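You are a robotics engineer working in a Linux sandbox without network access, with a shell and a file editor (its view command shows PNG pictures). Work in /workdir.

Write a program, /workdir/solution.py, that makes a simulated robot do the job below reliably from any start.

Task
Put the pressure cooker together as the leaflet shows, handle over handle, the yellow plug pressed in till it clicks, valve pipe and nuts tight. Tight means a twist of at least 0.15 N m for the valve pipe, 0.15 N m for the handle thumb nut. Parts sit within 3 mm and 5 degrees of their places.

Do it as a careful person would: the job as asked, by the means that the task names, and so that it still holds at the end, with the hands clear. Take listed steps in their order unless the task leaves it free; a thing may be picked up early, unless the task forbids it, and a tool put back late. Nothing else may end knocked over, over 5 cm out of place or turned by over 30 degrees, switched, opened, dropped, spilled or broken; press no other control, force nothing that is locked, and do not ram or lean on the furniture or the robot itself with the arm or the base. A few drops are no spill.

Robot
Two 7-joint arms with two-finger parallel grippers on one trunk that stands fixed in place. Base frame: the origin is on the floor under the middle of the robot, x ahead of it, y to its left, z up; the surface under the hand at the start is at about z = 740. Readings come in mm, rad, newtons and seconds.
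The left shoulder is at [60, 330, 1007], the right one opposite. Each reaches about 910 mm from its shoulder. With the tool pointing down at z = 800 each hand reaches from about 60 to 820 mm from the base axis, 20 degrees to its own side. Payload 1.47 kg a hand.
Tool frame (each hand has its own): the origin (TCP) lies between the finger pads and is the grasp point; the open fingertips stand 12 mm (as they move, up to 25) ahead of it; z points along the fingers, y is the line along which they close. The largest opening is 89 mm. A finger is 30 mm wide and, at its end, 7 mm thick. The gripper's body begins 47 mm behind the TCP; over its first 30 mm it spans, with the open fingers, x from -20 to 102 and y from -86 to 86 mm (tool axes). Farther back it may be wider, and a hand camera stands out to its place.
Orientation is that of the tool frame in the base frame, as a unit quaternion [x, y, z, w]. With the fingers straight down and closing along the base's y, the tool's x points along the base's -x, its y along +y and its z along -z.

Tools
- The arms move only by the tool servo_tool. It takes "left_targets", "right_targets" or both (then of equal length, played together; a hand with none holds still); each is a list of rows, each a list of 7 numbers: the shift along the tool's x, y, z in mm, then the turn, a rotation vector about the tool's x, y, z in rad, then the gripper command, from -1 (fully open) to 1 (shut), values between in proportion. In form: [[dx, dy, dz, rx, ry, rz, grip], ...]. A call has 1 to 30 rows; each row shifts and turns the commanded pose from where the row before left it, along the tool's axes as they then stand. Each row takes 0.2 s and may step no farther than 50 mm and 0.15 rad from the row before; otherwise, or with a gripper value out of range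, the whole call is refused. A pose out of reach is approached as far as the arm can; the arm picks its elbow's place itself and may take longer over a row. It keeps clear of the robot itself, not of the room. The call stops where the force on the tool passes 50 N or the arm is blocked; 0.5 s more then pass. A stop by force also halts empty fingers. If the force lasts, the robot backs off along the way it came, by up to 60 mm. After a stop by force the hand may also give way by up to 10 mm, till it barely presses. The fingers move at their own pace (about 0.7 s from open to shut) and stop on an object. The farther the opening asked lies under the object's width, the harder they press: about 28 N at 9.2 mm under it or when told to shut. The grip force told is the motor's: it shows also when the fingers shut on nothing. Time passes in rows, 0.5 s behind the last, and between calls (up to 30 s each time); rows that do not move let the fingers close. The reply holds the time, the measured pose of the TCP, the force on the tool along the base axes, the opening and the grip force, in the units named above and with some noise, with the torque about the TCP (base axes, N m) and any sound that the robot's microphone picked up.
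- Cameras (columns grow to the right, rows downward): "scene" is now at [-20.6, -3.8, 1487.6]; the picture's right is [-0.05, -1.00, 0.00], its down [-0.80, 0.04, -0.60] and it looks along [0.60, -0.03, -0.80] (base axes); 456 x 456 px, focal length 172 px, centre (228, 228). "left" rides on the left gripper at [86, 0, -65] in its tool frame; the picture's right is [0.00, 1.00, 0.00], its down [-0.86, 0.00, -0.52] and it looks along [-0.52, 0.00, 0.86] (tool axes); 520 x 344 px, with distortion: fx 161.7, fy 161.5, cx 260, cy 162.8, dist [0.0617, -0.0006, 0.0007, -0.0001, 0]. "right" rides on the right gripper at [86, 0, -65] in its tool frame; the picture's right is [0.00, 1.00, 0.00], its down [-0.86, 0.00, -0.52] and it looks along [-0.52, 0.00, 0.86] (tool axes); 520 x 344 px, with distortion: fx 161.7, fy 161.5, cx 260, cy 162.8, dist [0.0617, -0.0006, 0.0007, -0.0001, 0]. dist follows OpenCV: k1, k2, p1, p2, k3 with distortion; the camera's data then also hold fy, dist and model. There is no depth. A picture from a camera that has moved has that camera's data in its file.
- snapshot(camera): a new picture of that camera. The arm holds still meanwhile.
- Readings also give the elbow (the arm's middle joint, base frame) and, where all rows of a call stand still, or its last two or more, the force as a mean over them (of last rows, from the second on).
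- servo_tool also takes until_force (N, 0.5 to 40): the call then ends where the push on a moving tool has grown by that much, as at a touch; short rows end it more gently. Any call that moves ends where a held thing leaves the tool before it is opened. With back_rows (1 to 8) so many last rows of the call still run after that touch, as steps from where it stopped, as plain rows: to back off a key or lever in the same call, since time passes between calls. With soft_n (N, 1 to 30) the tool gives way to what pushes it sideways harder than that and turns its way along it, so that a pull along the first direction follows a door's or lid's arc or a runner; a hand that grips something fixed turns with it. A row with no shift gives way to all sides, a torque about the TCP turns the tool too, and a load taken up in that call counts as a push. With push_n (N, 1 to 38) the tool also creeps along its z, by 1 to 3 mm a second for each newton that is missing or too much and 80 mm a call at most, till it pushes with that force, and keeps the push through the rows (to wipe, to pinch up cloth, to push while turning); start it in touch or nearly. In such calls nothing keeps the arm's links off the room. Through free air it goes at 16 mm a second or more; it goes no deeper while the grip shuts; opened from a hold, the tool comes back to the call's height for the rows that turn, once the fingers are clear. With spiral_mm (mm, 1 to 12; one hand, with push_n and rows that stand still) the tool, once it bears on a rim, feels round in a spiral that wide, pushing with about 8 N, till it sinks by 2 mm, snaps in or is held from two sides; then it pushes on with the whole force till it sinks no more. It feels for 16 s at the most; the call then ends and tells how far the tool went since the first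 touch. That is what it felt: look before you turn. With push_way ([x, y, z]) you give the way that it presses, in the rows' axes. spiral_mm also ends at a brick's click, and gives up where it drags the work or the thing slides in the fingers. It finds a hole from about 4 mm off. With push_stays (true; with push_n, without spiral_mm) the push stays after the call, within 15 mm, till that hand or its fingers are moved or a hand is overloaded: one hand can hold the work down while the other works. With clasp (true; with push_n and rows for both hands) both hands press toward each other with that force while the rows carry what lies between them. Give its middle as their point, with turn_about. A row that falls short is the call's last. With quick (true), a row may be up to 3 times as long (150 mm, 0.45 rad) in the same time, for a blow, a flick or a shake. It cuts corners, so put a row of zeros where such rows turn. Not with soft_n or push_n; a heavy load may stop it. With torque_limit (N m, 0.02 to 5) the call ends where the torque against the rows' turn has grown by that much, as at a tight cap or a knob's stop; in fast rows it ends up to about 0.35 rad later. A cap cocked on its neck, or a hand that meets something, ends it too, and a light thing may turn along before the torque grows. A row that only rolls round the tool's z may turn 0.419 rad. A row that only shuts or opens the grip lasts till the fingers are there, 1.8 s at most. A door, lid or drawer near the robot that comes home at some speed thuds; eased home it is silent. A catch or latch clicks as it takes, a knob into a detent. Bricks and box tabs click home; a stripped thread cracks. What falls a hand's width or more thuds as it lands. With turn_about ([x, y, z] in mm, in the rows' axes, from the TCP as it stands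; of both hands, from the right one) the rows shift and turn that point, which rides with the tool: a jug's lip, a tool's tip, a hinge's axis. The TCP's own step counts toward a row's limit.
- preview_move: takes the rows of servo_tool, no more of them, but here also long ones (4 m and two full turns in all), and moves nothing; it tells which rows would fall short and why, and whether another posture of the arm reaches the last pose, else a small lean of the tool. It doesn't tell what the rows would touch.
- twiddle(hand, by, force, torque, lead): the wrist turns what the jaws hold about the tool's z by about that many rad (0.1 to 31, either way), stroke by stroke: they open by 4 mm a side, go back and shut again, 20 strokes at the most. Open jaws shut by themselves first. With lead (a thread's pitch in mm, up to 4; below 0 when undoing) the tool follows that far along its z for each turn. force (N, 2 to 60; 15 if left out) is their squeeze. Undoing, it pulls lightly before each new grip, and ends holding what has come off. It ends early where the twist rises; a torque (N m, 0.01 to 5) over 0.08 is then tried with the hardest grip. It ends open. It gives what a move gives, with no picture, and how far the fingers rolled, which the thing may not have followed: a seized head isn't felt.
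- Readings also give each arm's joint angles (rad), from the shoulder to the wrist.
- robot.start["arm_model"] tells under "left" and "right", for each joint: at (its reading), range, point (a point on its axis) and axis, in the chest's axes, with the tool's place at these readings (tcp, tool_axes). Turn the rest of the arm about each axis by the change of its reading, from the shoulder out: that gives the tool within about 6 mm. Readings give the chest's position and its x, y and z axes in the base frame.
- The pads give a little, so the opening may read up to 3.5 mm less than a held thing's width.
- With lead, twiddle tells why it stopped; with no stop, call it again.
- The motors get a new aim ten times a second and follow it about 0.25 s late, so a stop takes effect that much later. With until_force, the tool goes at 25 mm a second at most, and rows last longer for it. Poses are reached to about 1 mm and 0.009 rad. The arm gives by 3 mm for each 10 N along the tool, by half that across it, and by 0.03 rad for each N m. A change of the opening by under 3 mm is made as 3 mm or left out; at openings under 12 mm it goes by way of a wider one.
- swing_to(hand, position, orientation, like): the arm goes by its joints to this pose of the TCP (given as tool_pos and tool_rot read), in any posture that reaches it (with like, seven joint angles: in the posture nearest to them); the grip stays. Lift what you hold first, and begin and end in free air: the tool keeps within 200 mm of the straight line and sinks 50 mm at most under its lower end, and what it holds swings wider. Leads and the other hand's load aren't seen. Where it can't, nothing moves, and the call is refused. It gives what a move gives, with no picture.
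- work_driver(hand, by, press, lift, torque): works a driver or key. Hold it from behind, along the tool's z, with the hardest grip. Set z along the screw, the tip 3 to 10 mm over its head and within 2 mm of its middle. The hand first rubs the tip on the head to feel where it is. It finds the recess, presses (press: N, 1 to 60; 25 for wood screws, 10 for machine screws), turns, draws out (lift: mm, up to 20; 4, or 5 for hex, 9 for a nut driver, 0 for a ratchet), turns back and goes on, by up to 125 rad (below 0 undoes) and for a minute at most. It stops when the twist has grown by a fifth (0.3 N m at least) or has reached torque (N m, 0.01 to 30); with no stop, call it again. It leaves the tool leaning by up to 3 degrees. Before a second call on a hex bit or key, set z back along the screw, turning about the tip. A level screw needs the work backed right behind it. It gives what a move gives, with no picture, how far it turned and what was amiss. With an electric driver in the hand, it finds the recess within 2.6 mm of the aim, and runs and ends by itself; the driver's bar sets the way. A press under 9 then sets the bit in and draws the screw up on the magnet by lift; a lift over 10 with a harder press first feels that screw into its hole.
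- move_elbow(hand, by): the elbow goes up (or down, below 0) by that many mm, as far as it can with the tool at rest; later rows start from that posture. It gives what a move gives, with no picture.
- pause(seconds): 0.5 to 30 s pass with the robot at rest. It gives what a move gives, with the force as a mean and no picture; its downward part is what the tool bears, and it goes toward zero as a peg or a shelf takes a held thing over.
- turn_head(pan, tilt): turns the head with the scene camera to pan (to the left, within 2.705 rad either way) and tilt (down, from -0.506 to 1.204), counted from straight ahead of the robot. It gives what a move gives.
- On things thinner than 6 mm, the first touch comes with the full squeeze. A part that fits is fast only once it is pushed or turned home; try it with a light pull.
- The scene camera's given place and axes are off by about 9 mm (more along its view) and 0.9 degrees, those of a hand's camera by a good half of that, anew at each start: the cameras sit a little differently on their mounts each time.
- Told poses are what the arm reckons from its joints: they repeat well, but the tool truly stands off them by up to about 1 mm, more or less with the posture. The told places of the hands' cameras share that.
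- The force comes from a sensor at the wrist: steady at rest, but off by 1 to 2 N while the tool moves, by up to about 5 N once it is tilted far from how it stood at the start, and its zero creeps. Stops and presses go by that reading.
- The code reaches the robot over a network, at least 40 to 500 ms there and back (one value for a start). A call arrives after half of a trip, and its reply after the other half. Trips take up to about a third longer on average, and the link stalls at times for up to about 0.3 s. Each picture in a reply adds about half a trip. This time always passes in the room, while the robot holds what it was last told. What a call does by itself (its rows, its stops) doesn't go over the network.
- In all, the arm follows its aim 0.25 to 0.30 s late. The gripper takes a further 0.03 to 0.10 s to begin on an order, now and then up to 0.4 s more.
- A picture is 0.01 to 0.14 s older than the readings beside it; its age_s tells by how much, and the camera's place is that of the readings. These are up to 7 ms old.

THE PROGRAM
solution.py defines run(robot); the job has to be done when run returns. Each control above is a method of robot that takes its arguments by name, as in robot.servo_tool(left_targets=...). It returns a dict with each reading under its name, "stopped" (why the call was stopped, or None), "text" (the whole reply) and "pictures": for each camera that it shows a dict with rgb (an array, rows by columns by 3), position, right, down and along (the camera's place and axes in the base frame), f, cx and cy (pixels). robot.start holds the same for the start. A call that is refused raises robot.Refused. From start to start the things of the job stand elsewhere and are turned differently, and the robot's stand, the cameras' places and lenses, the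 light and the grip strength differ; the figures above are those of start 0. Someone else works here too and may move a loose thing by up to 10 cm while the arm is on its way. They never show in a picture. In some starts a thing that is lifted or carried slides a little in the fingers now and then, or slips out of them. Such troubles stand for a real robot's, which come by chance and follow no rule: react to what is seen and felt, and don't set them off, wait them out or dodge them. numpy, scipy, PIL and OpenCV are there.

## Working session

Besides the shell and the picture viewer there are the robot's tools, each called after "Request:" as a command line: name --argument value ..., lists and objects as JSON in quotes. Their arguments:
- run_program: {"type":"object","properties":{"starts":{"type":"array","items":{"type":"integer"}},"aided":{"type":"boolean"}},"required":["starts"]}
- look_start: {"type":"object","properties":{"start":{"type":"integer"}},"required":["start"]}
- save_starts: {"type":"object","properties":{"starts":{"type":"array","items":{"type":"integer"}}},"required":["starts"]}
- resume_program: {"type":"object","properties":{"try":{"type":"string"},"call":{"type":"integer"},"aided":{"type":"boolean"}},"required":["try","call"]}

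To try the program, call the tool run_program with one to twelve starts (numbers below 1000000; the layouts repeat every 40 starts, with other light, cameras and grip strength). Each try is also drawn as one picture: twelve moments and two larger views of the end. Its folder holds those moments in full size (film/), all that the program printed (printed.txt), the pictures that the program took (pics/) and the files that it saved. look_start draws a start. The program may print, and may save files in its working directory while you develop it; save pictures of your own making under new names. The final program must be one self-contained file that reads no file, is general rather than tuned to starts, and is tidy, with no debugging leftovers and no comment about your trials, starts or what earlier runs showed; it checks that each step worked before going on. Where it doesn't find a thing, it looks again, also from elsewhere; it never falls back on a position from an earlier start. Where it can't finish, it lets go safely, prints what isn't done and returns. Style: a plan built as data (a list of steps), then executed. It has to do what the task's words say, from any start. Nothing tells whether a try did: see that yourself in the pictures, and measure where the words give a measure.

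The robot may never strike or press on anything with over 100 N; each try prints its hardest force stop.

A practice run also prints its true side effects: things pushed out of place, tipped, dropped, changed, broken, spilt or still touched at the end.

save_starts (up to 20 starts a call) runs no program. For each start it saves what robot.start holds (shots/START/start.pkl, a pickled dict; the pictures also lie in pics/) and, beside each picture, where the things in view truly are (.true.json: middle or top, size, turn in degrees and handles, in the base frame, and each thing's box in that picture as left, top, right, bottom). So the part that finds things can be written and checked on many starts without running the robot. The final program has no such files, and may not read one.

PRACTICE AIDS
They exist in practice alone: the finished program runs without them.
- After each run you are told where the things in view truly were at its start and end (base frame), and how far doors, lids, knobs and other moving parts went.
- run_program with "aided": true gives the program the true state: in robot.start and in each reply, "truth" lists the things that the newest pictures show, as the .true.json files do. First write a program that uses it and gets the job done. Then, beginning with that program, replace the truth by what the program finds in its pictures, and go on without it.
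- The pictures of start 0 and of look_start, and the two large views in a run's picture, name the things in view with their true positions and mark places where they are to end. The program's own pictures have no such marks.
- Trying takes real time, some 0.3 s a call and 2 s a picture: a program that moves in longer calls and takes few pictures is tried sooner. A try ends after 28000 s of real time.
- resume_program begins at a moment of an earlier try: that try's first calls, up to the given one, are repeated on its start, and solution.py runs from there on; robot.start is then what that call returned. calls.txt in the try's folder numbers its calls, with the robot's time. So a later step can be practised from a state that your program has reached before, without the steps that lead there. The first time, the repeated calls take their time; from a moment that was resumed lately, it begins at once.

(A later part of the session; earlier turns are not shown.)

```bash
cd /workdir && cat dev.py && cat lg.sh && cat build.sh && cat tmp/ed.py && ls tmp | tail -80 && ls runs 2>/dev/null | tail; ls
```

```text
import glob,pickle,json,sys,os
for f in sorted(glob.glob('/workdir/src/[a-z]_*.py')): exec(compile(open(f).read(),f,'exec'))
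from PIL import Image
np.set_printoptions(precision=2,suppress=True,linewidth=160)
def pic(path):
    if path.endswith('.pkl'): return pickle.load(open(path,'rb'))[0]
    d=json.load(open(path[:-4]+'.json')); d={k:(np.array(v) if isinstance(v,list) else v) for k,v in d.items()}
    d['rgb']=np.array(Image.open(path).convert('RGB')); return d
def draw(view,items,centre=None,half=None,size=600,gain=1.0,flip=True):
    """items: list of (solids,pose[,others]) or arrays of 3D points"""
    P=[]
    for it in items:
        if isinstance(it,np.ndarray): P.append(view.project(it.reshape(-1,3)))
        else:
            pts,_=view.outline(*it); P.append(view.project(it[1]@pts))
    A=np.concatenate(P) if P else np.zeros((0,2))
    if centre is None: c=(np.nanmin(A,0)+np.nanmax(A,0))/2
    else: c=view.project(np.array(centre,float)) if len(centre)==3 else np.array(centre,float)
    if half is None: half=np.nanmax(np.abs(A-c))*1.15+4
    s=size/(2*half)*(-1 if flip else 1)
    M=np.array([[s,0,size/2-s*c[0]],[0,s,size/2-s*c[1]]])
    im=np.clip(255*(np.clip(cv2.warpAffine(view.rgb,M,(size,size),flags=cv2.INTER_CUBIC),0,255)/255)**(1/gain),0,255).astype(np.uint8)
    for k,a in enumerate(P):
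        for q in a:
            if np.isfinite(q).all(): cv2.circle(im,tuple(np.round((M[:,:2]@q+M[:,2])*16).astype(int).clip(-99999,99999).tolist()),18,[(0,255,0),(255,0,255),(0,255,255)][k%3],-1,cv2.LINE_AA,4)
    return im
def sheet(ims,cols,out='/workdir/tmp/m.png'):
    h=max(i.shape[0] for i in ims); w=max(i.shape[1] for i in ims)
    W=np.zeros((h*((len(ims)+cols-1)//cols),w*cols,3),np.uint8)
    for i,im in enumerate(ims): W[(i//cols)*h:(i//cols)*h+im.shape[0],(i%cols)*w:(i%cols)*w+im.shape[1]]=im
    Image.fromarray(W).save(out)
def gfit(pics,model,x0,reaches=(4,3,2,1.5,1.5),prior=None,mount=None,verbose=True):
    """model(x)->list of (solids,pose); mount(x)->6 vector. shapes may depend on x."""
    x=np.array(x0,float)
    for reach in reaches:
        obs=[]
        for p in pics:
            v=View(p,mount(x))
            for k,(solids,pose) in enumerate(model(x)):
                eye=pose.inverse()@v.camera.p
                pts,tg=map(np.concatenate,zip(*[e for s in solids for e in s.edges(eye)]))
                keep=v.shows(pose@pts,[(solids,pose)])
                if keep.sum()<3: continue
                uv,n=v.normals(pose,pts[keep],tg[keep]); off,st=v.snap(uv,n,reach)
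                J=[]
                for i in range(len(x)):
                    y=x.copy(); y[i]+=1e-4; s2,p2=model(y)[k]
                    q=np.concatenate([e[0] for s in s2 for e in s.edges(eye)])
                    J.append(((View(p,mount(y)).project(p2@q[keep])-uv)*n).sum(1)/1e-4 if len(q)==len(pts) else np.zeros(len(uv)))
                obs.append((np.array(J).T,off,np.sqrt(st/(st+25))))
        J,off,w=map(np.concatenate,zip(*obs)); ok=np.isfinite(J).all(1); J,off,w=J[ok],off[ok],w[ok]
        pr=np.array(prior,float)
        r=least_squares(lambda d:np.r_[w*(J@d-off),(x+d-x0)/pr*.3],np.zeros(len(x)),loss='cauchy',f_scale=reach/6)
        x=x+r.x
    if verbose: print('n',len(off),'med',np.median(np.abs(J@r.x-off)).round(2))
    return x

def view(path,mount=np.zeros(6),side=None):
    p=pic(path); return View(p,p.get('mount',mount),p.get('side',side),p.get('opening',88.8))
KINDS={k.name:k for k in (*TRAYS,RESTS,LEAFLET,POT,GASKET,LID,HANDLE,*SMALL)}
def vw(run,s,n):
    p,t=pickle.load(open(f'/workdir/runs/{run:03d}_start{s}/v{n:03d}.pkl','rb'))
    v=View(p,p['mount'],p['side'],p['opening']); v.p=p; v.truth=t or []; v.arm_tool=Pose(*p['tool'])
    v.things=[Thing(KINDS[n],Pose(q,R),tuple((Tube if len(s)==5 else Box)(*s) for s in m)) for n,q,R,m in p['things']]
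    return v
FULL={'pot':'small pressure cooker pot','gasket':'lid gasket','lid':'small pressure cooker lid','washer':'valve washer','weight':'valve weight','handle':'lid handle','plug':'safety plug','valve pipe':'valve pipe','nut':'handle thumb nut'}
def tr(v,kind): return [t for t in v.truth if t['name']==FULL[kind.name]]
def tpose(v,kind):
    t=tr(v,kind)
    if not t: return None
    t=t[0]; a=rad(t['yaw']); off={'pot':(70.5,65),'lid':(23.5,23.5),'handle':(158,9),'gasket':(0,4)}[kind.name]
    return upright(vec(*t['centre'])-off[0]*toward(a)-Z*off[1],a)
def pp(P): return f"{P.p.round(1).tolist()} y{np.degrees(P.yaw):.1f} t{np.degrees(P.tilt):.0f}"
class FakeRobot:
    def __init__(s,start): s.start=start
def job_at(run,s,index=None,n=None):
    j=Job(FakeRobot(pickle.load(open(f'/workdir/shots/{s%40}/start.pkl','rb')) if os.path.exists(f'/workdir/shots/{s%40}/start.pkl') else pickle.load(open('/workdir/shots/0/start.pkl','rb'))))
    st=pickle.load(open(f'/workdir/runs/{run:03d}_start{s}/state_{index}.pkl','rb')) if n is None else vw(run,s,n).p
    j.things=[Thing(KINDS[n],Pose(q,R),tuple((Tube if len(s)==5 else Box)(*s) for s in m)) for n,q,R,m in st['things']]
    j.fitted=[KINDS[n] for n in st['fitted']]; return j
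#!/bin/bash
# lg.sh run start from to [grep -v pattern]
sed -n "/$3/,/$4/p" /workdir/runs/$(printf %03d $1)_start$2/log.txt | grep -v "${5:-^$}" | sed -e 's/stopped in row \([0-9]*\) ([a-z]* hand): the \([a-z]*\).*\(HEARD.*\)/S\1 \2 \3/; s/stopped in row \([0-9]*\) ([a-z]* hand): the \([a-z]*\).*/S\1 \2/; s/  */ /g; s/, /,/g; s/{}//; s/until_force/uf/; s/torque_limit/tl/;'"s/'//g" | cut -c1-${W:-170}
#!/bin/bash
# usage: build.sh [test file]
cd /workdir; cat src/[a-z]_*.py > solution.py; if [ -n "$1" ]; then cat src/dbg.py "$1" >> solution.py; fi; python3 -m py_compile solution.py
def sub(path,a,b,cnt=1):
    path='/workdir/src/'+path; s=open(path).read(); assert a in s,(path,a); open(path,'w').write(s.replace(a,b,cnt))
def between(path,a,b,new):
    path='/workdir/src/'+path; s=open(path).read(); i=s.index(a); j=s.index(b,i) if b else len(s); open(path,'w').write(s[:i]+new+s[j:])
B,C,D,E,A,N,H,P,ZP='b_solids.py c_view.py d_ring.py e_find.py m_arm.py n_bench.py o_hands.py p_steps.py z_plan.py'.split()
held.py
hf.py
hl.py
hv.py
jo.py
jumps.py
lay.py
lay2.py
m.png
m2.png
mk2.sh
ml.npy
mr.npy
o0.txt
o1.txt
off.py
pecks.py
pk.py
pk2.py
pk3.py
pt.py
pv.py
q1.py
q2.py
q3.py
q4.py
q5.py
q6.py
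rb.py
rs.py
sh.sh
sl2.pkl
sl2.py
slips.py
solution_066.py
solution_070.py
solution_078.py
solution_081.py
sp.py
sp2.pkl
sp2.py
sp3.py
src_066
src_070
src_078
src_081
src_ctx10
src_ctx3
src_ctx4
src_ctx5
src_ctx6
src_ctx7
src_ctx8
src_ctx9
st1.pkl
st1.py
st2.py
t1.py
t10.py
t11.py
t12.py
t13.py
t2.py
t3.py
t4.py
t5.py
t6.py
t7.py
t8.py
t9.py
tg.py
w1.py
w2.py
wz.py
x0.py
x1.py
x_st.py
x_st2.py
y1.py
y2.py
081_start168
081_start169
081_start170
081_start171
081_start172
081_start173
081_start174
081_start175
081_start176
081_start177
__pycache__
build.sh
dev.py
lg.sh
lib0.py
mont.py
pics
runs
shots
solution.py
src
start0
tmp
truthlib.py
vis0.py
```

```bash
cd /workdir && cat tmp/rb.py; echo ------; cat src/p_steps.py; cat src/z_plan.py
```

```text
import os; os.environ['OMP_NUM_THREADS']=os.environ['OPENBLAS_NUM_THREADS']='1'
exec(open('dev.py').read()); cv2.setNumThreads(1)
from collections import Counter
from multiprocessing import Pool
cases,cast=pickle.load(open('tmp/cases.pkl','rb'))
VAR={'own':None,'green':(170,1.0,.73),'cyan':(160,1.0,.87),'red':(160,1.22,.71),'mag':(160,1.22,.88),'dark':(112,1.12,.78),'bright':(210,1.12,.78)}
def recast(v,s,var):
    if VAR[var]:
        g,r,b=VAR[var]; sat=v.rgb>=254; v.rgb=np.where(sat,255,np.clip(v.rgb*vec(g*r,g,g*b)/cast[s],0,255).round()).astype(np.float32)
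    return v
def one(a):
    (run,s,n,t,p),var=a; vs=[recast(vw(run,s,k),s,var) for k in (n-1,n)]; j=job_at(run,s,n=n); c=vec(*t['centre'])
    found=[f for f in small_parts(vs[0],j.on_floor,j.covers(),150) if j.is_open_table(f.middle)]
    spur=sum(all(apart(f.middle,vec(*u['centre']))>15 for u in vs[0].truth) for f in found)
    f=min(found,key=lambda f:apart(f.middle,c),default=None)
    if f is None or apart(f.middle,c)>20: return var,(run,s,n),t['name'],'lost',spur,0
    r=identify(vs,j.on_floor(f.middle),f.kind.tint); tilt=np.degrees(r.pose.tilt)
    bad='kind' if FULL[r.kind.name]!=t['name'] else 'tilt' if abs(tilt-t['tilt'])>10 and r.kind is not WASHER else 'ok'
    return var,(run,s,n),t['name'],bad,spur,apart(r.middle,c)
if __name__=='__main__':
    names=sys.argv[1].split(','); step=int(sys.argv[2]); vs=sys.argv[3].split(',') if len(sys.argv)>3 else list(VAR)
    cs=[c for c in cases if any(n in c[3]['name'] for n in names)][::step]
    R=Pool(2).map(one,[(c,v) for v in vs for c in cs])
    for v in vs:
        r=[x for x in R if x[0]==v]; e=[x[5] for x in r if x[3]=='ok']
        print(v,dict(Counter(x[3] if x[3]=='ok' else x[2][-5:]+' '+x[3] for x in r)),'spurious',sum(x[4] for x in r),'err',np.percentile(e,[50,95,100]),[x[1] for x in r if x[3]!='ok'][:6])
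------


# ---------------------------------------------------------------- the steps

# Where a part goes: x and z of its origin in the frame of what takes it; how high over that it meets the seat's mouth;
# how far it must then sink to have entered, under what push, with what play and through how wide a funnel; and the
# solids that mark the seat in a picture.
Seat = namedtuple("Seat", "kind x z mouth entry push play funnel mark", defaults=(0, ()))
RIM_SEAT = Seat(LID, 0, LID_SEAT, 12, 9, 5, 2.0)
PLUG_SEAT = Seat(PLUG, SOCKET_X, SOCKET_TOP - 8, 8.3, 4.3, 6, 0.5, 2.8, LID.solids[4:5])
WASHER_SEAT = Seat(WASHER, 0, BOSS_TOP, 11.4, 4, 3, 0.55, 0, LID.solids[2:4])
PIPE_SEAT = Seat(PIPE, 0, BOSS_TOP + 3, 8.4, 2.0, 3, 0.7, 1.8, LID.solids[2:4])
WEIGHT_SEAT = Seat(WEIGHT, 0, BOSS_TOP + 16.7, 15.6, 10, 3, 0.7, 0, (PIPE.body.moved(0, BOSS_TOP + 3),))
HANDLE_SEAT = Seat(HANDLE, 0, BRACKET_TOP, 25, 19, 4, 0.7)
NUT_SEATS = [Seat(NUT, x, BRACKET_TOP + TAB_TOP, 13, 1.2, 2.5, 0.7) for x in STUDS_X]
HANDLE_WAY = rad(120)
LEVEL_ROLL = -0.55  # a level hand that points straight away from the shoulder takes the wrist to its stops
STROKE = 4.2
TIGHT = 0.21
# The bare bracket is thin and would tip over in a pinch, so it is only straddled. The lid then lags behind the hand.
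STRADDLE, LID_LAG = 29.5, rad(1.7)
# How the left hand keeps the lid from turning: the fingertips' x and z on the lid, the wrist's lean, and the opening.
BY_BRACKET, BY_HANDLES = (125, 5, rad(20), STRADDLE), (218, -3, rad(35), 0)


class Job(Hands):
    """The steps of the leaflet. Each looks first, so that it can be tried again after a mishap."""

    def __init__(self, robot):
        super().__init__(robot)
        self.begun = set()
        self.lid_home = None

    def get_bearings(self):
        """Find the things on the table, and gauge the right camera at the gasket."""
        for shift in STATION_SHIFTS:
            self.survey(shift)
            if len(self.all_of(POT, GASKET, LID)) == 3:
                gasket = self.one(GASKET)
                gasket.pose = Pose(self.gauge(self.arms["right"], gasket.pose.p))
                return
        raise Trouble("pot, lid and gasket were not all found")

    def pot_merit(self, goal):
        """How well both hands can work at the pot and beside it, once it is drawn to goal."""
        start = self.one(POT).pose.p
        trays = [Box(-165, 165, -120, 120, -1, 1).gap(tray.pose.inverse() @ goal.p[None])[0] - 84
                 for tray in self.all_of(*TRAYS)]
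        room = trays + [min(apart(thing.middle, goal.p) - 135, from_path(thing.middle, start, goal.p) - 100)
                        for thing in self.all_of(*SMALL) if apart(thing.middle, start) > 95]
        room += [apart(thing.middle, goal @ (X * 220)) - 110 for thing in self.all_of(HANDLE)]
        room += [self.arms[side].slack(Pose(goal @ vec(x, 0, 240), pointing_down(np.pi)))
                 for side, x in (("left", 0), ("right", STUDS_X[1]))]
        return -1 if min(trays) < 3 else 500 - norm(np.minimum(np.array(room) - 25, 0)) - 0.04 * abs(goal.p[1] + 20)

    def stand_pot(self):
        """Draw the pot to where both hands reach all of it."""
        x = max(540, self.one(TRAYS[0]).pose.p[0] - 105)
        grips = [Grip(Pose((185, 0, 128), pointing_down(yaw)), WIDEST_GRIP, 27.5) for yaw in (0, np.pi)]
        grips += [Grip(upright(np.zeros(3), at) @ Pose((87, 0, 127), pointing_down(yaw)), 50, 14.3)
                  for at in degrees(30, 330, 15) for yaw in (np.pi / 2, -np.pi / 2)]
        places = [upright((x, y, TABLE), HANDLE_WAY) for y in range(-160, 141, 10)]
        for _ in range(4):
            pot = self.find(POT)
            goal = best(places, self.pot_merit, "there is no room for the pot")
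            if (abs(pot.pose.p[0] - x) < 15 and abs(wrap(goal.yaw - pot.pose.yaw)) < rad(12)
                    and self.pot_merit(pot.pose) > self.pot_merit(goal) - 8):
                return
            self.drag(pot, grips, goal)
        raise Trouble("the pot did not come to its place")

    def lay_gasket(self):
        """Lay the gasket round the pot's lip, and again if it has come to lie askew."""
        arm = self.arms["right"]
        for _ in range(4):
            pot, gasket = self.find(POT), self.find(GASKET)
            seat = Pose(pot.pose.p + Z * FLANGE)
            off = seat.inverse() @ gasket.pose
            if norm(off.p[:2]) < 3.5 and abs(off.p[2]) < 2 and off.tilt < rad(1.5):
                self.fitted.append(GASKET)
                pot.mounted = (GASKET.body.moved(0, FLANGE),)
                return
            move = seat.shifted(Z * 20) @ gasket.pose.inverse()
            grips = [Grip(gasket.pose @ upright(Z * z, at) @ tips_at(X * 89.6, pointing_down(yaw), 8.3), 30, 8.3)
                     for z in (0.5, 2.5) for at in degrees(0, 345, 15) for yaw in (np.pi / 2, -np.pi / 2)]
            self.pick(arm, gasket, self.grip_for(arm, gasket, grips, move))
            self.carry(seat.shifted(Z * 35), pot)
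            arm.settle(seat.shifted(Z * 12) @ self.load.held.inverse())
            arm.touch(-Z * 14, 3)
            self.let_go(arm, 20)
            self.put(GASKET, seat)
        raise Trouble("the gasket does not lie in its place")

    def gauge_left(self):
        """Gauge the left camera at the gasket on the pot, and look over the table anew."""
        self.gauge(self.arms["left"], self.one(POT).pose.p + Z * FLANGE)
        self.survey()

    def pick_lid(self, arm, lid, goal):
        """Take the lid by its boss, so that it can be set down at goal."""
        grips = [Grip(lid.pose @ tips_at(Z * 23, pointing_down(yaw), 27.9), 56, 27.9) for yaw in degrees(0, 345, 15)]
        self.pick(arm, lid, self.grip_for(arm, lid, grips, goal @ lid.pose.inverse()))

    def note_lid_left(self):
        """Note the lid where it has left the fingers: on the pot, if that stands under it."""
        arm, lid, _, held = self.load
        pose, pot = arm.tool @ held, self.one(POT).pose
        on_pot = apart(pose.p, pot.p) < 50
        p = pot.p + Z * LID_SEAT if on_pot else self.on_floor(pose.p)
        self.things.append(Thing(LID, upright(p, pose.yaw), lid.mounted))
        if on_pot:
            self.fitted.append(LID)
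            self.begun.add(RIM_SEAT)

    def set_lid(self):
        """Lower the lid over the gasket."""
        arm = self.arms["left"]
        if LID not in self.fitted:
            pot = self.find(POT, arm)
            lid = self.find(LID, arm)
            seat, self.lid_home = pot.pose.shifted(Z * LID_SEAT), lid.pose
            self.pick_lid(arm, lid, seat)
            self.carry(seat.shifted(Z * 36), pot)
            self.insert(seat, RIM_SEAT)
            self.note_lid_left()
            self.let_go(arm, 56)

    def lid_is_askew(self):
        """Look at the lid from three sides. Tells whether it rides on the pot's lip."""
        arm, lid = self.arms["left"], self.one(LID)
        pose, share = spot_tilt(self.look_round(arm, lid.pose.p + Z * 15), lid)
        if share < 0.35 or (pose.tilt < rad(2.5) and pose.p[2] < TABLE + LID_SEAT + 2.5):
            return False
        lid.pose = pose
        return True

    def mend_lid(self):
        """Where the lid has come askew, lift it off, put pot and gasket right, and set it on again."""
        if LID in self.fitted and self.lid_is_askew():
            arm, lid = self.arms["left"], self.one(LID)
            home = upright(self.lid_home.p, lid.pose.yaw)
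            self.fitted.remove(LID)
            self.pick_lid(arm, lid, home)
            self.lay_down(home)
            self.fitted.remove(GASKET)
            self.one(POT).mounted = ()
        if GASKET not in self.fitted:
            self.survey()
            self.stand_pot()
            self.lay_gasket()
        if LID not in self.fitted:
            self.set_lid()
            self.line_up()

    def recover(self):
        """Back off after a mishap, and see that it has not upset the lid."""
        if self.load and self.load.thing.kind is LID and not self.is_held():
            self.note_lid_left()
        self.back_off()
        if RIM_SEAT in self.begun:
            self.mend_lid()

    def find_pot_handle(self, arm):
        """See which way the pot's handle points under the lid. The more it has turned, the clearer it has to show."""
        pot = self.one(POT)
        for side in (None, *(pot.pose.yaw + degrees(0, 270, 90))):
            if side is not None:
                self.look_over(arm, pot.pose.p + Z * LIP + 55 * toward(side), 215, side + np.pi / 2)
            pose, score = spot_turn(self.view, pot, pot.pose, self.covers(pot), 0.03)
            if score > np.interp(abs(wrap(pose.yaw - pot.pose.yaw)), (0, rad(25)), (0.165, 0.24)):
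                pot.pose = fit([self.view], POT.solids[2:], pose, vec(0, 0, 0, 0, 0, 0.1), covers=self.covers(pot))[0]
                return pot.pose.yaw
        raise Trouble("the pot's handle does not show")

    def line_up(self, within=rad(2.5)):
        """Turn the lid till its bracket stands over the pot's handle."""
        arm, bare = self.arms["right"], HANDLE not in self.fitted
        width, lag = (STRADDLE, LID_LAG) if bare else (27, 0)
        grips = [Grip(tips_at(vec(122, 0, 10), pointing_down(yaw), width), 46, width, bare) for yaw in (0, np.pi)]
        for _ in range(4):
            lid = self.find(LID, arm)
            off = wrap(self.find_pot_handle(arm) - lid.pose.yaw)
            if abs(off) < within:
                return
            self.drag(lid, grips, upright(lid.pose.p, lid.pose.yaw + off + np.sign(off) * lag))
        raise Trouble("the lid did not come round")

    def sight(self, arm, seat):
        """Look down on the seat. Returns the pose that the part is to have there."""
        lid = self.one(LID)
        at = vec(np.mean(STUDS_X) if seat is HANDLE_SEAT else seat.x, 0, seat.z + seat.mouth)
        for _ in range(2):
            view = self.look_across(arm, lid, lid.pose @ at, 135)
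            if self.track(view, lid, True) < 15:
                pose = lid.pose
                if seat.mark:
                    pose = fit([view], seat.mark, pose, LEVEL, (1.5, 1.2), [(lid.solids, pose)])[0]
                return pose @ Pose((seat.x, 0, seat.z))
            self.find(LID, arm)
        raise Trouble(f"the seat of the {seat.kind.name} does not show")

    def bears(self, seat):
        """Whether the part shows on its seat, once it has been brought there."""
        if seat not in self.begun:
            return False
        lid = self.find(LID, self.arms["right"])
        return coverage(self.view, seat.kind, lid.pose @ Pose((seat.x, 0, seat.z))) > 0.5

    def mount(self, seat):
        """Note that the part now belongs to the lid."""
        lid, solids = self.one(LID), tuple(solid.moved(seat.x, seat.z) for solid in seat.kind.solids)
        if solids[0] not in lid.mounted:
            lid.mounted += solids
            self.fitted.append(seat.kind)

    def place(self, seat, roll=None):
        """Fetch a small part and set it on its seat, at about this roll of the wrist. Returns the arm that holds it."""
        kind = seat.kind
        p = self.sight(self.arms["right"], seat).p
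        self.fetch(kind)
        arm, held = self.load.arm, self.load.held

        def merit(pose):
            goal = pose @ held.inverse()
            room = self.fitness(arm, goal.shifted(Z * (seat.mouth + 10)), kind.width + 12)
            if goal.R[2, 2] > -0.8:
                return room if room < 0 else room + 1 + np.cos(arm.roll(goal) - arm.sense * LEVEL_ROLL)
            return room if room < 0 else room + 1 + np.cos(goal.yaw if roll is None else arm.roll(goal) - roll)

        poses = [upright(p, yaw) for yaw in degrees(0, 350, 10)]
        pose = best(poses, merit, f"there is no room to set the {kind.name} down")
        self.carry(pose.shifted(Z * (seat.mouth + 14)), self.one(LID))
        self.begun.add(seat)
        self.insert(pose, seat)
        return arm

    def put_on(self, seat):
        """Set a small part on its seat, unless it is there already."""
        if not self.bears(seat):
            self.let_go(self.place(seat), seat.kind.width + 12)
            if not self.bears(seat):
                raise Trouble(f"the {seat.kind.name} is not on its seat")
        self.mount(seat)

    def feel_top(self, arm, pose, kind):
        """Set the shut fingers on top of the part that should be at pose. Returns by how much it stands higher."""
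        tops = [tips_at(pose @ (Z * kind.height), pointing_down(pose.yaw + side * np.pi / 2), 0) for side in (1, -1)]
        top = min(tops, key=lambda top: abs(arm.roll(top)))
        arm.set_opening(0)
        self.travel(arm, top.shifted(Z * 14))
        arm.settle(arm.aim, 0.6)
        arm.touch(-Z * 21, 4)
        return arm.tool.p[2] - top.p[2]

    def press_home(self, seat):
        """Press the part till it clicks."""
        arm = self.arms["right"]
        proud = self.feel_top(arm, self.sight(arm, seat), seat.kind) - arm.tool.p[2]
        arm.follow([arm.aim] * 12, push_n=37)
        arm.ease()
        proud += arm.tool.p[2]
        self.let_go(arm, 40)
        if abs(proud) > (2.5 if arm.clicks else 1):
            raise Trouble(f"the {seat.kind.name} is not home")
        print(f"The {seat.kind.name} is home, and its click was {'heard' if arm.clicks else 'not heard'}.")

    def hold_handles(self, x, z, lean, opening):
        """Close the left hand round the lid's bracket or the handles, with the wrist leaning outward."""
        arm = self.arms["left"]
        pose = self.one(LID).pose @ tips_at(vec(x, 0, z), pointing_down(np.pi, -lean), 27)
        arm.set_opening(FULL_OPENING)
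        arm.move(pose @ Pose(-Z * 130), pose @ Pose(-Z * 65))
        if arm.touch(pose.p - arm.aim.p, 6, 5):
            raise Trouble("the fingers met something on their way to the handles")
        arm.set_opening(opening)
        if abs(arm.opening - max(opening, 27)) > 2.5:
            raise Trouble("the fingers missed the handles")

    def leave_handles(self):
        arm = self.arms["left"]
        arm.set_opening(60)
        arm.move(arm.aim @ Pose(-Z * 100))
        self.park(arm)

    def screw_grip(self, seat, p, yaw=None):
        """The right hand's pose on a threaded part at p; where no yaw is given, rolled back for a full stroke."""
        yaw = self.arms["right"].bearing(p) + np.pi + STROKE / 2 if yaw is None else yaw
        z = TABLE + LID_SEAT + seat.z + seat.kind.body.low + 3
        return tips_at(vec(*p[:2], z), pointing_down(yaw), seat.kind.width)

    def take_hold(self, seat, grip):
        """Close the right hand on a part that is on its thread."""
        arm = self.arms["right"]
        arm.settle(grip, 0.7)
        arm.set_opening(0)
        if abs(arm.opening - seat.kind.width) > 2.5:
            if 3 < arm.opening < 10:
                self.begun.remove(seat)  # the fingers hold the bare thread
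            raise Trouble(f"the fingers missed the {seat.kind.name} on its thread")

    def stroke(self, seat, push):
        """Turn the part as far as the wrist goes, and let go. Tells whether the twist rose on the way."""
        arm = self.arms["right"]
        risen = arm.spin(STROKE / 2 - arm.roll(arm.aim), 0.2, torque_limit=0.08, push_n=push)["stopped"]
        arm.ease()
        arm.set_opening(seat.kind.width + 9)
        return bool(risen)

    def run_down(self, seat, push):
        """Look where the part is and give it up to three strokes. Tells whether the twist has risen."""
        arm, risen = self.arms["right"], False
        grip = self.screw_grip(seat, self.sight(arm, seat).p)
        arm.set_opening(seat.kind.width + 9)
        self.travel(arm, grip.shifted(Z * 35))
        for _ in range(3):
            if not risen:
                arm.spin(-STROKE / 2 - arm.roll(arm.aim), 0.4)
                self.take_hold(seat, grip)
                risen = self.stroke(seat, push)
        arm.move(arm.aim.shifted(Z * 35))
        return risen

    def wring(self, seat, grip):
        """Turn the part in small steps till it is tight or the wrist has gone far enough. Returns the twist reached."""
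        arm, twist = self.arms["right"], 0
        arm.move(grip)
        zero = arm.twist()
        self.take_hold(seat, grip)
        for _ in range(6):
            if twist <= TIGHT:
                twist = arm.creep(0.08) - zero
        arm.set_opening(seat.kind.width + 9)
        return twist

    def tighten(self, seat, hold):
        """Wring the part while the left hand holds the cooker. Tells whether the wrist feels it tight."""
        arm, twist = self.arms["right"], 0
        pose = self.sight(arm, seat)
        if wrap(pose.yaw - HANDLE_WAY) > rad(13):  # farther round than the left wrist rolls
            self.line_up(rad(6))
            pose = self.sight(arm, seat)
        grip = self.screw_grip(seat, pose.p, pose.yaw + 0.25)
        self.travel(arm, grip.shifted(Z * 35))
        self.hold_handles(*hold)
        for _ in range(3):
            if twist <= TIGHT:
                twist = self.wring(seat, grip)
        print(f"The {seat.kind.name} has taken a twist of {twist:.2f} N m.")
        self.leave_handles()
        arm.move(arm.aim.shifted(Z * 35))
        return twist > TIGHT

    def screw_on(self, seat, push, hold):
        """Set the part on its thread, turn it down and tighten it."""
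        kind = seat.kind
        if seat not in self.begun:
            arm = self.place(seat, -STROKE / 2)
            if arm.side == "right" and arm.tool.R[2, 2] < -0.99:
                self.stroke(seat, push)
            self.let_go(arm, kind.width + 9)
        else:
            self.line_up(rad(6))
        if not any(self.run_down(seat, push) and self.tighten(seat, hold) for _ in range(8)):
            raise Trouble(f"the {kind.name} did not get tight")
        arm = self.arms["right"]
        proud = self.feel_top(arm, self.sight(arm, seat), kind)
        self.let_go(arm, 40)
        if abs(proud) > 2.5:
            raise Trouble(f"the {kind.name} is not down on its seat")
        self.mount(seat)

    def is_upturned(self, handle):
        """Feel for the step between the handle's tab and its bar, which its underside lacks."""
        arm, heights = self.nearest_arm(handle.middle), []
        for x in (138, 164):
            heights.append(self.feel_top(arm, handle.pose @ Pose(X * x), HANDLE))
            arm.move(arm.aim.shifted(Z * 18))
        if heights[1] < -5:
            raise Trouble("the handle is no longer where it was seen")
        return heights[1] - heights[0] < 2.5

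    def turn_over(self, handle):
        """Pass the upturned handle from hand to hand, and lay it on the other tray the right way up."""
        giver = self.nearest_arm(handle.middle)
        taker = self.other_arm(giver)
        grips = [Grip(handle.pose @ tips_at(vec(x, 0, z), pointing_down(yaw), 27), 46, 27)
                 for x, z, yaw in product((185, 210), (4, 9.8), (0, np.pi))]
        grip = self.grip_for(giver, handle, grips, Pose())
        held = tips_at(vec(122, 0, 2), handle.pose.R.T @ grip.pose.R, 27).inverse()
        tray = self.one(TRAYS[taker.side == "left"]).pose
        homes = [tray @ upright((x, y, TRAY_FLOOR), yaw) @ Pose(-X * 158)
                 for x, y, yaw in product(range(-100, 101, 25), range(-75, 76, 25), degrees(0, 270, 90))]

        def merit(home):
            room = [separation(HANDLE.solids, home, other.solids, other.pose) / 2
                    for other in self.all_of(*TRAYS, RESTS, *SMALL)]
            return min(*room, 2 * self.fitness(taker, home @ held.inverse(), grip.opening))

        home = best(homes, merit, "there is no room to lay the handle down")
        handle.pose = handle.pose @ Pose(Z * HANDLE.height, turn(X * np.pi))
        self.pick(giver, handle, grip)
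        self.hand_over(held)
        handle.pose = home
        self.lay_down(home)

    def right_handle(self):
        """Find the handle, and see that it lies the right way up."""
        for _ in range(3):
            handle = self.find(HANDLE)
            if not self.is_upturned(handle):
                return handle
            self.turn_over(handle)
        raise Trouble("the handle does not lie the right way up")

    def set_handle(self):
        """Lower the lid handle over the two studs."""
        if not self.bears(HANDLE_SEAT):
            arm = self.nearest_arm(self.right_handle().middle)
            pose = self.sight(arm, HANDLE_SEAT)
            handle = self.find(HANDLE)
            grips = [Grip(handle.pose @ tips_at(vec(x, 0, z), pointing_down(yaw), 27.5), 46, 27.5)
                     for x, z in ((122, 2), (145, 2), (168, 2), (168, 9.8)) for yaw in (0, np.pi)]
            self.pick(arm, handle, self.grip_for(arm, handle, grips, pose.shifted(Z * 20) @ handle.pose.inverse()))
            self.carry(pose.shifted(Z * 42), self.one(LID))
            self.begun.add(HANDLE_SEAT)
            self.insert(pose, HANDLE_SEAT)
            self.let_go(arm, 46)
            if not self.bears(HANDLE_SEAT):
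                raise Trouble("the handle is not on its seat")
        self.mount(HANDLE_SEAT)

    def clear_hands(self):
        for arm in self.arms.values():
            self.park(arm)


# ---------------------------------------------------------------- the plan

PLAN = [
    ("find the things", Job.get_bearings),
    ("stand the pot within reach", Job.stand_pot),
    ("lay the gasket on the pot", Job.lay_gasket),
    ("gauge the left camera", Job.gauge_left),
    ("set the lid on", Job.set_lid),
    ("turn the lid's bracket over the pot's handle", Job.line_up),
    ("set the plug in its socket", Job.put_on, PLUG_SEAT),
    ("press the plug home", Job.press_home, PLUG_SEAT),
    ("put the washer on", Job.put_on, WASHER_SEAT),
    ("screw the valve pipe tight", Job.screw_on, PIPE_SEAT, 8, BY_BRACKET),
    ("see that the lid still sits true", Job.mend_lid),
    ("turn the lid back over the pot's handle", Job.line_up),
    ("put the weight on", Job.put_on, WEIGHT_SEAT),
    ("put the lid handle on", Job.set_handle),
    ("screw the inner thumb nut tight", Job.screw_on, NUT_SEATS[0], 3, BY_HANDLES),
    ("screw the outer thumb nut tight", Job.screw_on, NUT_SEATS[1], 2, BY_HANDLES),
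    ("see that the weight is still on", Job.put_on, WEIGHT_SEAT),
    ("see that handle stands over handle", Job.line_up),
    ("take the hands away", Job.clear_hands),
]
TRIES = 6


def attempt(job, name, action, *details):
    """Carry out one step; after a mishap, back off, look round and try again. Tells whether it is done."""
    for tried in range(TRIES):
        try:
            if tried:
                job.recover()
            if tried > 1:
                job.survey()
            action(job, *details)
            return True
        except Trouble as trouble:
            print(f"{name}: {trouble}")
    return False


def run(robot):
    job = Job(robot)
    for index, step in enumerate(PLAN):
        if not attempt(job, *step):
            attempt(job, "let go", Job.back_off)
            attempt(job, *PLAN[-1])
            print("Not done:", "; ".join(name for name, *_ in PLAN[index:-1]))
            return
    print("The pressure cooker is put together.")
```

```bash
cd /workdir && cat src/e_find.py; cat src/dbg.py; cat tmp/x0.py; ls runs/081_start167 runs/078_start159 | head -40; cat runs/081_start167/printed.txt
```

```text
# ---------------------------------------------------------------- finding things in pictures

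WORK_AREA = vec(340, -640), vec(930, 680)


def in_work_area(pts):
    return ((pts[..., :2] > WORK_AREA[0]) & (pts[..., :2] < WORK_AREA[1])).all(-1)


def tinted(view, tint):
    """Which pixels have this tint."""
    if tint not in view.masks:
        on_table = in_work_area(view.ground(TABLE + 8))
        mask = tint(cv2.GaussianBlur(view.rgb, (0, 0), 0.7), np.median(view.rgb[on_table | ~on_table.any()], 0))
        view.masks[tint] = cv2.morphologyEx(mask.astype(np.uint8), cv2.MORPH_CLOSE, np.ones((3, 3))) > 0
    return view.masks[tint]


def faces(kind, pose, pts, eye):
    """Which of the points the thing at pose hides from eye with its tinted solids, and which with the others."""
    solids = kind.solids[kind.telling]
    coloured, whole = hidden(solids, pose, pts, eye), hidden(kind.solids, pose, pts, eye)
    if (pose.inverse() @ eye)[2] < solids[0].low:
        coloured &= ~hidden(set(kind.solids) - set(solids), pose, pts, eye)
    return coloured, whole & ~coloured


def coverage(view, kind, pose):
    """The share of the thing's tinted faces, at pose, that have their tint in the view."""
    uv = np.maximum(np.nan_to_num(view.project(pose @ wireframe(kind.solids[kind.telling]))), 0).astype(int)
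    (left, top), (right, bottom) = uv.min(0), uv.max(0) + 2
    inside = faces(kind, pose, view.ground(TABLE - 5)[top:bottom, left:right], view.camera.p)[0]
    return float(tinted(view, kind.tint)[top:bottom, left:right][inside].sum() / max(inside.sum(), 40))


def blobs(view, tint, areas, covers=()):
    """The pixel places of each patch of this tint that shows whole, and the area of the table that it covers."""
    ground = view.ground(TABLE + 8)
    on_table = in_work_area(ground)
    count, labels = cv2.connectedComponents(tinted(view, tint).astype(np.uint8))
    footprint = np.abs(np.cross(*np.gradient(ground, axis=(0, 1)))[..., 2])
    sizes = np.bincount(labels.ravel(), footprint.ravel())
    patches = [(labels == k, sizes[k]) for k in range(1, count) if areas[0] < sizes[k] < areas[1]]
    return [(np.argwhere(patch)[:, ::-1], size) for patch, size in patches
            if on_table[patch].all() and view.shows(ground[patch], covers).mean() > 0.97]


def resting(kind, axes):
    """The pose with these axes in which a small part rests over the origin."""
    pts = wireframe(kind.solids) @ axes.T
    low, high = pts.min(0), pts.max(0)
    return Pose(-vec(*(low + high)[:2] / 2, low[2]), axes)


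@lru_cache
def attitudes(kind):
    """The ways a small part can rest: standing, on its head, on its side, or tipped onto its stem or collar."""
    if kind.height < kind.body.outer:
        return [[Pose()]]
    return [[resting(kind, turn(Z * yaw) @ turn(Y * rad(tilt))) for yaw in degrees(0, 345 * (tilt % 180 > 0), 15)]
            for tilt in (0, 90, 180) + {PIPE: (116,), NUT: (47,)}.get(kind, ())]


def is_lying(thing):
    return abs(thing.pose.R[2, 2]) < 0.8


Match = namedtuple("Match", "gain full thing")
RIM_LEVEL = {yellow: 0.56, blue: 0.12, black: 0.25}  # where a part's true rim lies in its blurred mask
LEEWAY = 12
PATCH = np.stack(np.meshgrid(*[np.arange(-30.0 - LEEWAY, 31 + LEEWAY)] * 2, 0.0), -1)[:, :, 0]


def evidence(view, p, tint):
    """A patch of the floor behind a part at p, and how much each of its points speaks for this tint and for steel."""
    patch = view.on_level(view.project(p + Z * 10)[None], p[2] - 1)[0] + PATCH
    uv = view.project(patch)
    soft, level = cv2.GaussianBlur(tinted(view, tint).astype(np.float32), (0, 0), 1), RIM_LEVEL[tint]
    own = np.interp(sample(soft, uv), (level - 0.12, level + 0.12), (0, 1))
    steel = sample(tinted(view, grey).astype(np.float32), uv) * (1 - own)
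    votes = np.array([2 * own - 1, steel + 0.45 * own - 0.15]) * view.shows(patch)
    return patch[LEEWAY:-LEEWAY, LEEWAY:-LEEWAY], votes.astype(np.float32)


def match_shapes(views, p, tint):
    """For each part of this tint and each way it can rest near p, the pose that explains most of the views.

    Gives the area that it explains, the area that it should, and the part; the best comes first.
    """
    patches, matches = [evidence(view, p, tint) for view in views], []

    def match(kind, pose):
        gains, full = 0, 0
        for view, (patch, votes) in zip(views, patches):
            for vote, face, worth in zip(votes, faces(kind, pose, patch, view.camera.p), (1, 0.5)):
                gains = gains + cv2.matchTemplate(vote, face.astype(np.float32), cv2.TM_CCORR)
                full += worth * face.sum()
        shift = PATCH[30:-30, 30:-30].reshape(-1, 3)[gains.argmax()]
        return Match(gains.max() * (1 if pose.tilt < 0.1 else 0.96), full, Thing(kind, pose.shifted(0.92 * shift)))

    for kind in (kind for kind in SMALL if kind.tint is tint):
        for group in attitudes(kind):
            matches.append(max((match(kind, attitude.shifted(p)) for attitude in group), key=lambda found: found.gain))
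    return sorted(matches, key=lambda found: -found.gain)


def small_parts(view, on_floor, covers, within):
    """The small parts that lie within this distance of the camera's foot. From afar, colour counts more than shape."""
    matches, found = [], []
    for tint in (yellow, blue, black, grey):
        size, share = (50, -0.1) if tint in (yellow, blue) and view.camera.p[2] > TABLE + 300 else (80, 0.35)
        for blob, area in blobs(view, tint, (size, 1500), covers):
            p = view.on_level(blob.mean(0)[None], TABLE + 12)[0]
            if norm((p - view.camera.p)[:2]) < within:
                match = match_shapes([view], on_floor(p), black if tint is grey else tint)[0]
                matches += [match] * bool(match.gain > share * max(match.full, area))
    for match in sorted(matches, key=lambda match: -match.gain):
        if all(norm(match.thing.middle - other.middle) > 14 for other in found):
            found.append(match.thing)
    return found


def identify(views, places, tint):
    """The small part near one of the places whose tint and edges fit the close views best."""
    def rated(match):
        kind, pose = match.thing.kind, match.thing.pose
        pose, share = fit(views, kind.solids, pose, LEVEL_TURNED if is_lying(match.thing) else LEVEL, (1.6, 1.2),
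                          pivot=Z * kind.height / 2)
        return match.gain * (0.6 + share), Thing(kind, pose)

    matches = [match for p in places for match in match_shapes(views, p, tint)]
    return max(map(rated, matches), key=lambda rating: rating[0])[1]


def spot_gasket(view, z):
    """Where most red pixels lie on a circle of the gasket's size, and the share of it that they cover."""
    ground = view.ground(z + 6)
    red = ground[in_work_area(ground) & (redness(view.rgb) > 0.25)][:, :2]
    if len(red) < 50:
        return None, 0.0
    rim = circle(np.zeros(3), 89.5)[0][:, :2]
    centres = (red[::1 + len(red) // 400, None] + rim).reshape(-1, 2)
    votes, xs, ys = np.histogram2d(*centres.T, [np.arange(a, b, 4) for a, b in zip(*WORK_AREA)])
    i, j = np.unravel_index(cv2.GaussianBlur(votes, (0, 0), 1).argmax(), votes.shape)
    centre = vec(xs[i] + 2, ys[j] + 2, z)
    return Pose(centre), float(np.mean(norm(rim[:, None] + centre[:2] - red, axis=-1).min(1) < 6))


def on_axis(solids):
    return tuple(solid for solid in solids if isinstance(solid, Tube) and not solid.x)


def spot_turn(view, thing, pose, covers=(), bias=0.0):
    """The pose turned about its axis so that what is off the thing's axis shows best, and how well it does.

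    bias is the score by which a far turn has to beat those near the present one.
    """
    boxes = tuple(solid for solid in thing.solids if isinstance(solid, Box))
    rods = [tuple(solid for solid in thing.solids if isinstance(solid, Tube) and side * solid.x > 0)
            for side in (-1, 1)]
    covers = [(on_axis(thing.solids), pose), *covers]
    scores = score_turns(view, boxes, pose, covers)
    if all(rods):
        scores = scores / 2 + sum(score_turns(view, group, pose, covers) for group in rods) / 4
    if thing.kind.tint:
        scores *= [[0.3 + 0.7 * coverage(view, thing.kind, pose @ upright(np.zeros(3), angle))]
                   for angle in TURNS.mean(1)]
    choice = np.argmax(scores + bias * (np.abs(TURNS) < 0.14))
    return pose @ upright(np.zeros(3), TURNS.flat[choice]), float(scores.flat[choice])


def spot_round(view, kind, z, covers=()):
    """The pose of the pot or lid whose rim and handle show best, and how well."""
    rim = kind.solids[:2]
    places = [Pose((x, y, z)) for x in np.arange(480, 861, 95.0) for y in np.arange(-240, 561, 100.0)]
    pose, score = search(view, rim, places, 50, 3, covers, 60)
    return spot_turn(view, Thing(kind, pose), search(view, rim, [pose], 4, 1, covers)[0], covers)[0], score


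def spot_tilt(views, lid):
    """The pose of a lid that may lie askew near where it was, and the share of its edges that show there."""
    rim, level = on_axis(lid.solids), upright(lid.pose.p, lid.pose.yaw)
    starts = [level] + [level @ Pose(Z * 40 * tilt, turn(toward(way) * tilt))
                        for tilt in (0.1, 0.2, 0.3) for way in degrees(0, 315, 45)]
    starts = [search(views[-1], rim, [start], 45, 3, count=120)[0] for start in starts]
    fits = [fit(views, rim, start, LOOSE * (np.arange(6) < 5), (4, 2.5, 1.5)) for start in starts]
    pose = max(fits, key=lambda found: found[1])[0]
    pose = max((spot_turn(view, lid, pose, bias=0.06) for view in views), key=lambda found: found[1])[0]
    return fit(views, lid.solids, pose, LOOSE)


def spot_handle(view, on_floor, covers=()):
    """The pose of the long black bar, with its holes where they show, and how well it fits."""
    best = (None, 0.0)
    for blob, _ in blobs(view, black, (2000, 9000), covers):
        pts = view.on_level(blob.astype(float), on_floor(view.on_level(blob.mean(0)[None], TABLE + 12)[0])[2] + 12)
        along = np.linalg.svd(pts - pts.mean(0), full_matrices=False)[2][0]
        ends = np.percentile((pts - pts.mean(0)) @ along, (0.5, 99.5))
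        middle = pts.mean(0) + along * ends.mean() - Z * 12
        if abs(np.ptp(ends) - 152) > 60:
            continue
        ways = []
        for way in (along, -along):
            poses = [upright(middle, heading(way) + yaw) @ Pose(-158 * X) for yaw in degrees(-12, 12, 2)]
            pose = search(view, HANDLE.solids, poses, 30, 1.5, covers, 150)[0]
            pose, share = fit([view], HANDLE.solids, pose, LEVEL_TURNED, covers=covers, pivot=X * 158)
            holes, plain = (sample(view.rgb, view.project(pose @ np.array([(x, 0, TAB_TOP - 1) for x in xs])))
                            for xs in (STUDS_X, (108, 122)))
            ways.append((norm(holes - plain, axis=1).sum(), pose, share))
        best = max(best, max(ways, key=lambda way: way[0])[1:], key=lambda found: found[1])
    return best


def spot_tray(view, kind, near, span, covers):
    """The pose of the tray whose middle lies within span of near."""
    poses = [upright((near[0], near[1], TABLE), yaw) for yaw in degrees(-24, 24, 2)]
    pose = search(view, kind.solids, poses, span, min(4, span / 6), covers, 70)[0]
    return fit([view], kind.solids, pose, LEVEL_TURNED, covers=covers)[0]


# ======================================================= development only
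import os, pickle, re, time, functools, traceback
np.set_printoptions(precision=1,suppress=True,linewidth=200)
SHORT={'small pressure cooker pot':'pot','lid gasket':'gasket','small pressure cooker lid':'lid','valve washer':'washer','valve weight':'weight','lid handle':'handle','safety plug':'plug','valve pipe':'pipe','handle thumb nut':'nut'}
LOG=open('log.txt','w'); STATE={'n':0,'job':None,'depth':0,'truth':[]}
def log(*a):
    j=STATE['job']; t=j.arms['left'].readings.get('t',0) if j else 0
    print(f"{t:6.1f}"+' '*(1+STATE['depth']),*a,file=LOG,flush=True)
def pp(P): return f"{P.p.round(1).tolist()} y{np.degrees(P.yaw):.1f} t{np.degrees(P.tilt):.0f}"
def show(v):
    if isinstance(v,Pose): return pp(v)
    if isinstance(v,Arm): return v.side
    if isinstance(v,Thing): return v.kind.name+' '+pp(v.pose)
    if isinstance(v,Kind): return v.name
    if isinstance(v,View): return f"#{getattr(v,'n','?')}"
    if type(v).__name__=='Seat': return 'seat '+v.kind.name
    if isinstance(v,list) and len(v)>1: return '[..]'
    if isinstance(v,(tuple,list)): return '('+', '.join(map(show,v))+')'
    if isinstance(v,(float,np.floating)): return f"{v:.2f}"
    if isinstance(v,dict): return 'reply'
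    return str(v)
def trace(cls,*names):
    for name in names:
        if not hasattr(cls,name): continue
        def make(f,name):
            @functools.wraps(f)
            def g(self,*a,**k):
                log('>',name,*map(show,a)); STATE['depth']+=1
                try: r=f(self,*a,**k)
                except Exception as e:
                    STATE['depth']-=1; log('!',name,repr(e)); raise
                STATE['depth']-=1
                if r is not None: log('<',name,show(r))
                return r
            return g
        setattr(cls,name,make(getattr(cls,name),name))
def _look(self):
    self.call('pause',seconds=0.5); r=self.robot.snapshot(camera=self.side); p=dict(r['pictures'][self.side]); STATE['n']+=1; n=STATE['n']
    p.update(opening=self.opening,tool=(self.tool.p,self.tool.R),mount=self.mount,side=self.side)
    j=STATE['job']; p['things']=[(t.kind.name,t.pose.p,t.pose.R,[tuple(s) for s in t.mounted]) for t in j.things]; p['fitted']=[k.name for k in j.fitted]
    p['load']=j.load and (j.load.thing.kind.name,j.load.held.p,j.load.held.R); p['joints']=self.read('joint angles')
    p['where']=[f.name for f in traceback.extract_stack() if f.name not in('g','_look','run','_run')][-4:]
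    pickle.dump((p,r.get('truth')),open(f'v{n:03d}.pkl','wb')); STATE['truth']=r.get('truth') or []
    v=View(p,self.mount,self.side,self.opening); v.n=n
    near=[f"{SHORT[t['name']]}{[int(c) for c in t['centre']]}y{t['yaw']:.0f}t{t['tilt']:.0f}" for t in STATE['truth'] if t['name'] in SHORT and norm(vec(*t['centre'])-self.tool.p)<120]
    log(f'look #{n}',self.side,pp(self.tool),'w',self.opening,'|',' '.join(near).replace(', ',','))
    return v
Arm.look=_look
_call=Arm.call
def _logged(self,name,**o):
    r=_call(self,name,**o); opts={k:v for k,v in o.items() if 'targets' not in k} if name!='swing_to' else 'swung'
    if name!='pause' and (opts or any(f.name=='tighten' for f in traceback.extract_stack()[-8:]) and self.grip>.9 or r['stopped'] or r.get('heard') or STATE.get('grip')!=(self.side,self.grip)):
        log('.',self.side,opts,self.tool.p,'F',self.read('force'),'Tz',self.read('wrist_torque')[2],'w',self.opening,(r['stopped'] or '')[:70],('HEARD '+str(r['heard'])) if r.get('heard') else '')
    STATE['grip']=(self.side,self.grip)
    return r
Arm.call=_logged
_fit=fit
def fit(*a,**k):
    r=_fit(*a,**k)
    if traceback.extract_stack(limit=2)[0].name not in('spot_handle','<listcomp>','rated','spot_tilt','note_slide'): log('fit',pp(r[0]),f'share {r[1]:.2f}')
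    return r
_fit_ring=fit_ring
def fit_ring(*a,**k):
    r=_fit_ring(*a,**k); log('fit_ring',pp(r[0]),f'{np.degrees(r[0].tilt):.1f}',f'misfit {r[1]:.2f}'); return r
_small=small_parts
def small_parts(*a,**k):
    r=_small(*a,**k); log('small',' '.join(f"{t.kind.name}{t.middle.round(1).tolist()}t{np.degrees(t.pose.tilt):.0f}" for t in r)); return r
_identify=identify
def identify(*a):
    r=_identify(*a); log('identify',show(r),r.middle); return r
_coverage=coverage
def coverage(*a,**k):
    r=_coverage(*a,**k)
    if a[1] is not POT: log(f'coverage {r:.2f}')
    return r
trace(Job,'survey','find','gauge','take','make_room','insert','sight','recover','feel_top','tighten','run_down','hold_handles','nudge_gasket','line_up','drag','lay_down','bears','lid_is_askew','mend_lid','back_off','is_upturned','hand_over')
trace(Arm,'swing')
_spot_turn=spot_turn
def spot_turn(*a,**k):
    r=_spot_turn(*a,**k); log(f'spot_turn {np.degrees(r[0].yaw):.0f} score {r[1]:.2f}'); return r
_init=Job.__init__
def _job(self,robot): _init(self,robot); STATE['job']=self
Job.__init__=_job
ALL_SEATS=[PLUG_SEAT,WASHER_SEAT,PIPE_SEAT,WEIGHT_SEAT,HANDLE_SEAT,*NUT_SEATS,RIM_SEAT]
def _step(name,f):
    def g(job,*a):
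        log('=====',name); STATE['depth']=0
        pickle.dump(dict(things=[(t.kind.name,t.pose.p,t.pose.R,[tuple(s) for s in t.mounted]) for t in job.things],fitted=[k.name for k in job.fitted],mounts={s:a.mount for s,a in job.arms.items()},begun=[ALL_SEATS.index(s) for s in job.begun],t=job.arms['left'].readings.get('t',0)),open((lambda f: f+'.again'*os.path.exists(f))(f"state_{[s[0] for s in PLAN].index(name)+STATE.get('first',0)}.pkl"),'wb'))
        try: return f(job,*a)
        except Exception as e:
            log('!!!!!',name,repr(e)); raise
    return g
PLAN[:]=[(s[0],_step(s[0],s[1]),*s[2:]) for s in PLAN]
def resume(folder,index):
    """continue from the saved state before plan step index"""
    st=pickle.load(open(f'/workdir/runs/{folder}/state_{index}.pkl','rb')); del PLAN[:index]; STATE['first']=index
    kinds={k.name:k for k in (*TRAYS,RESTS,LEAFLET,POT,GASKET,LID,HANDLE,*SMALL)}
    def _job(self,robot):
        if 'left_tool_pos' not in robot.start: robot.start.update(robot.pause(seconds=.5))
        _init(self,robot); STATE['job']=self
        self.things=[Thing(kinds[n],Pose(p,R),tuple((Tube if len(s)==5 else Box)(*s) for s in m)) for n,p,R,m in st['things']]
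        self.fitted=[kinds[n] for n in st['fitted']]; self.begun={ALL_SEATS[i] for i in st['begun']}
        if LID in self.fitted: self.begun.add(RIM_SEAT); self.lid_home=next(Pose(p,R) for n,p,R,m in pickle.load(open(f'/workdir/runs/{folder}/state_4.pkl','rb'))['things'] if n=='lid')
        for s,a in self.arms.items(): a.mount=st['mounts'][s]; a.grip=float(np.clip(1-2*a.opening/88.8,-1,1))
    Job.__init__=_job

runs/078_start159:
calls.txt
film
film.png
pics
printed.txt
solution.py

runs/081_start167:
calls.txt
film
film.png
pics
printed.txt
solution.py
set the plug in its socket: the plug is no longer where it was seen
set the plug in its socket: the plug could not be taken up
set the plug in its socket: the plug could not be taken up
set the plug in its socket: the plug could not be taken up
set the plug in its socket: the plug could not be taken up
set the plug in its socket: the plug could not be taken up
Not done: set the plug in its socket; press the plug home; put the washer on; screw the valve pipe tight; see that the lid still sits true; turn the lid back over the pot's handle; put the weight on; put the lid handle on; screw the inner thumb nut tight; screw the outer thumb nut tight; see that the weight is still on; see that handle stands over handle
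```

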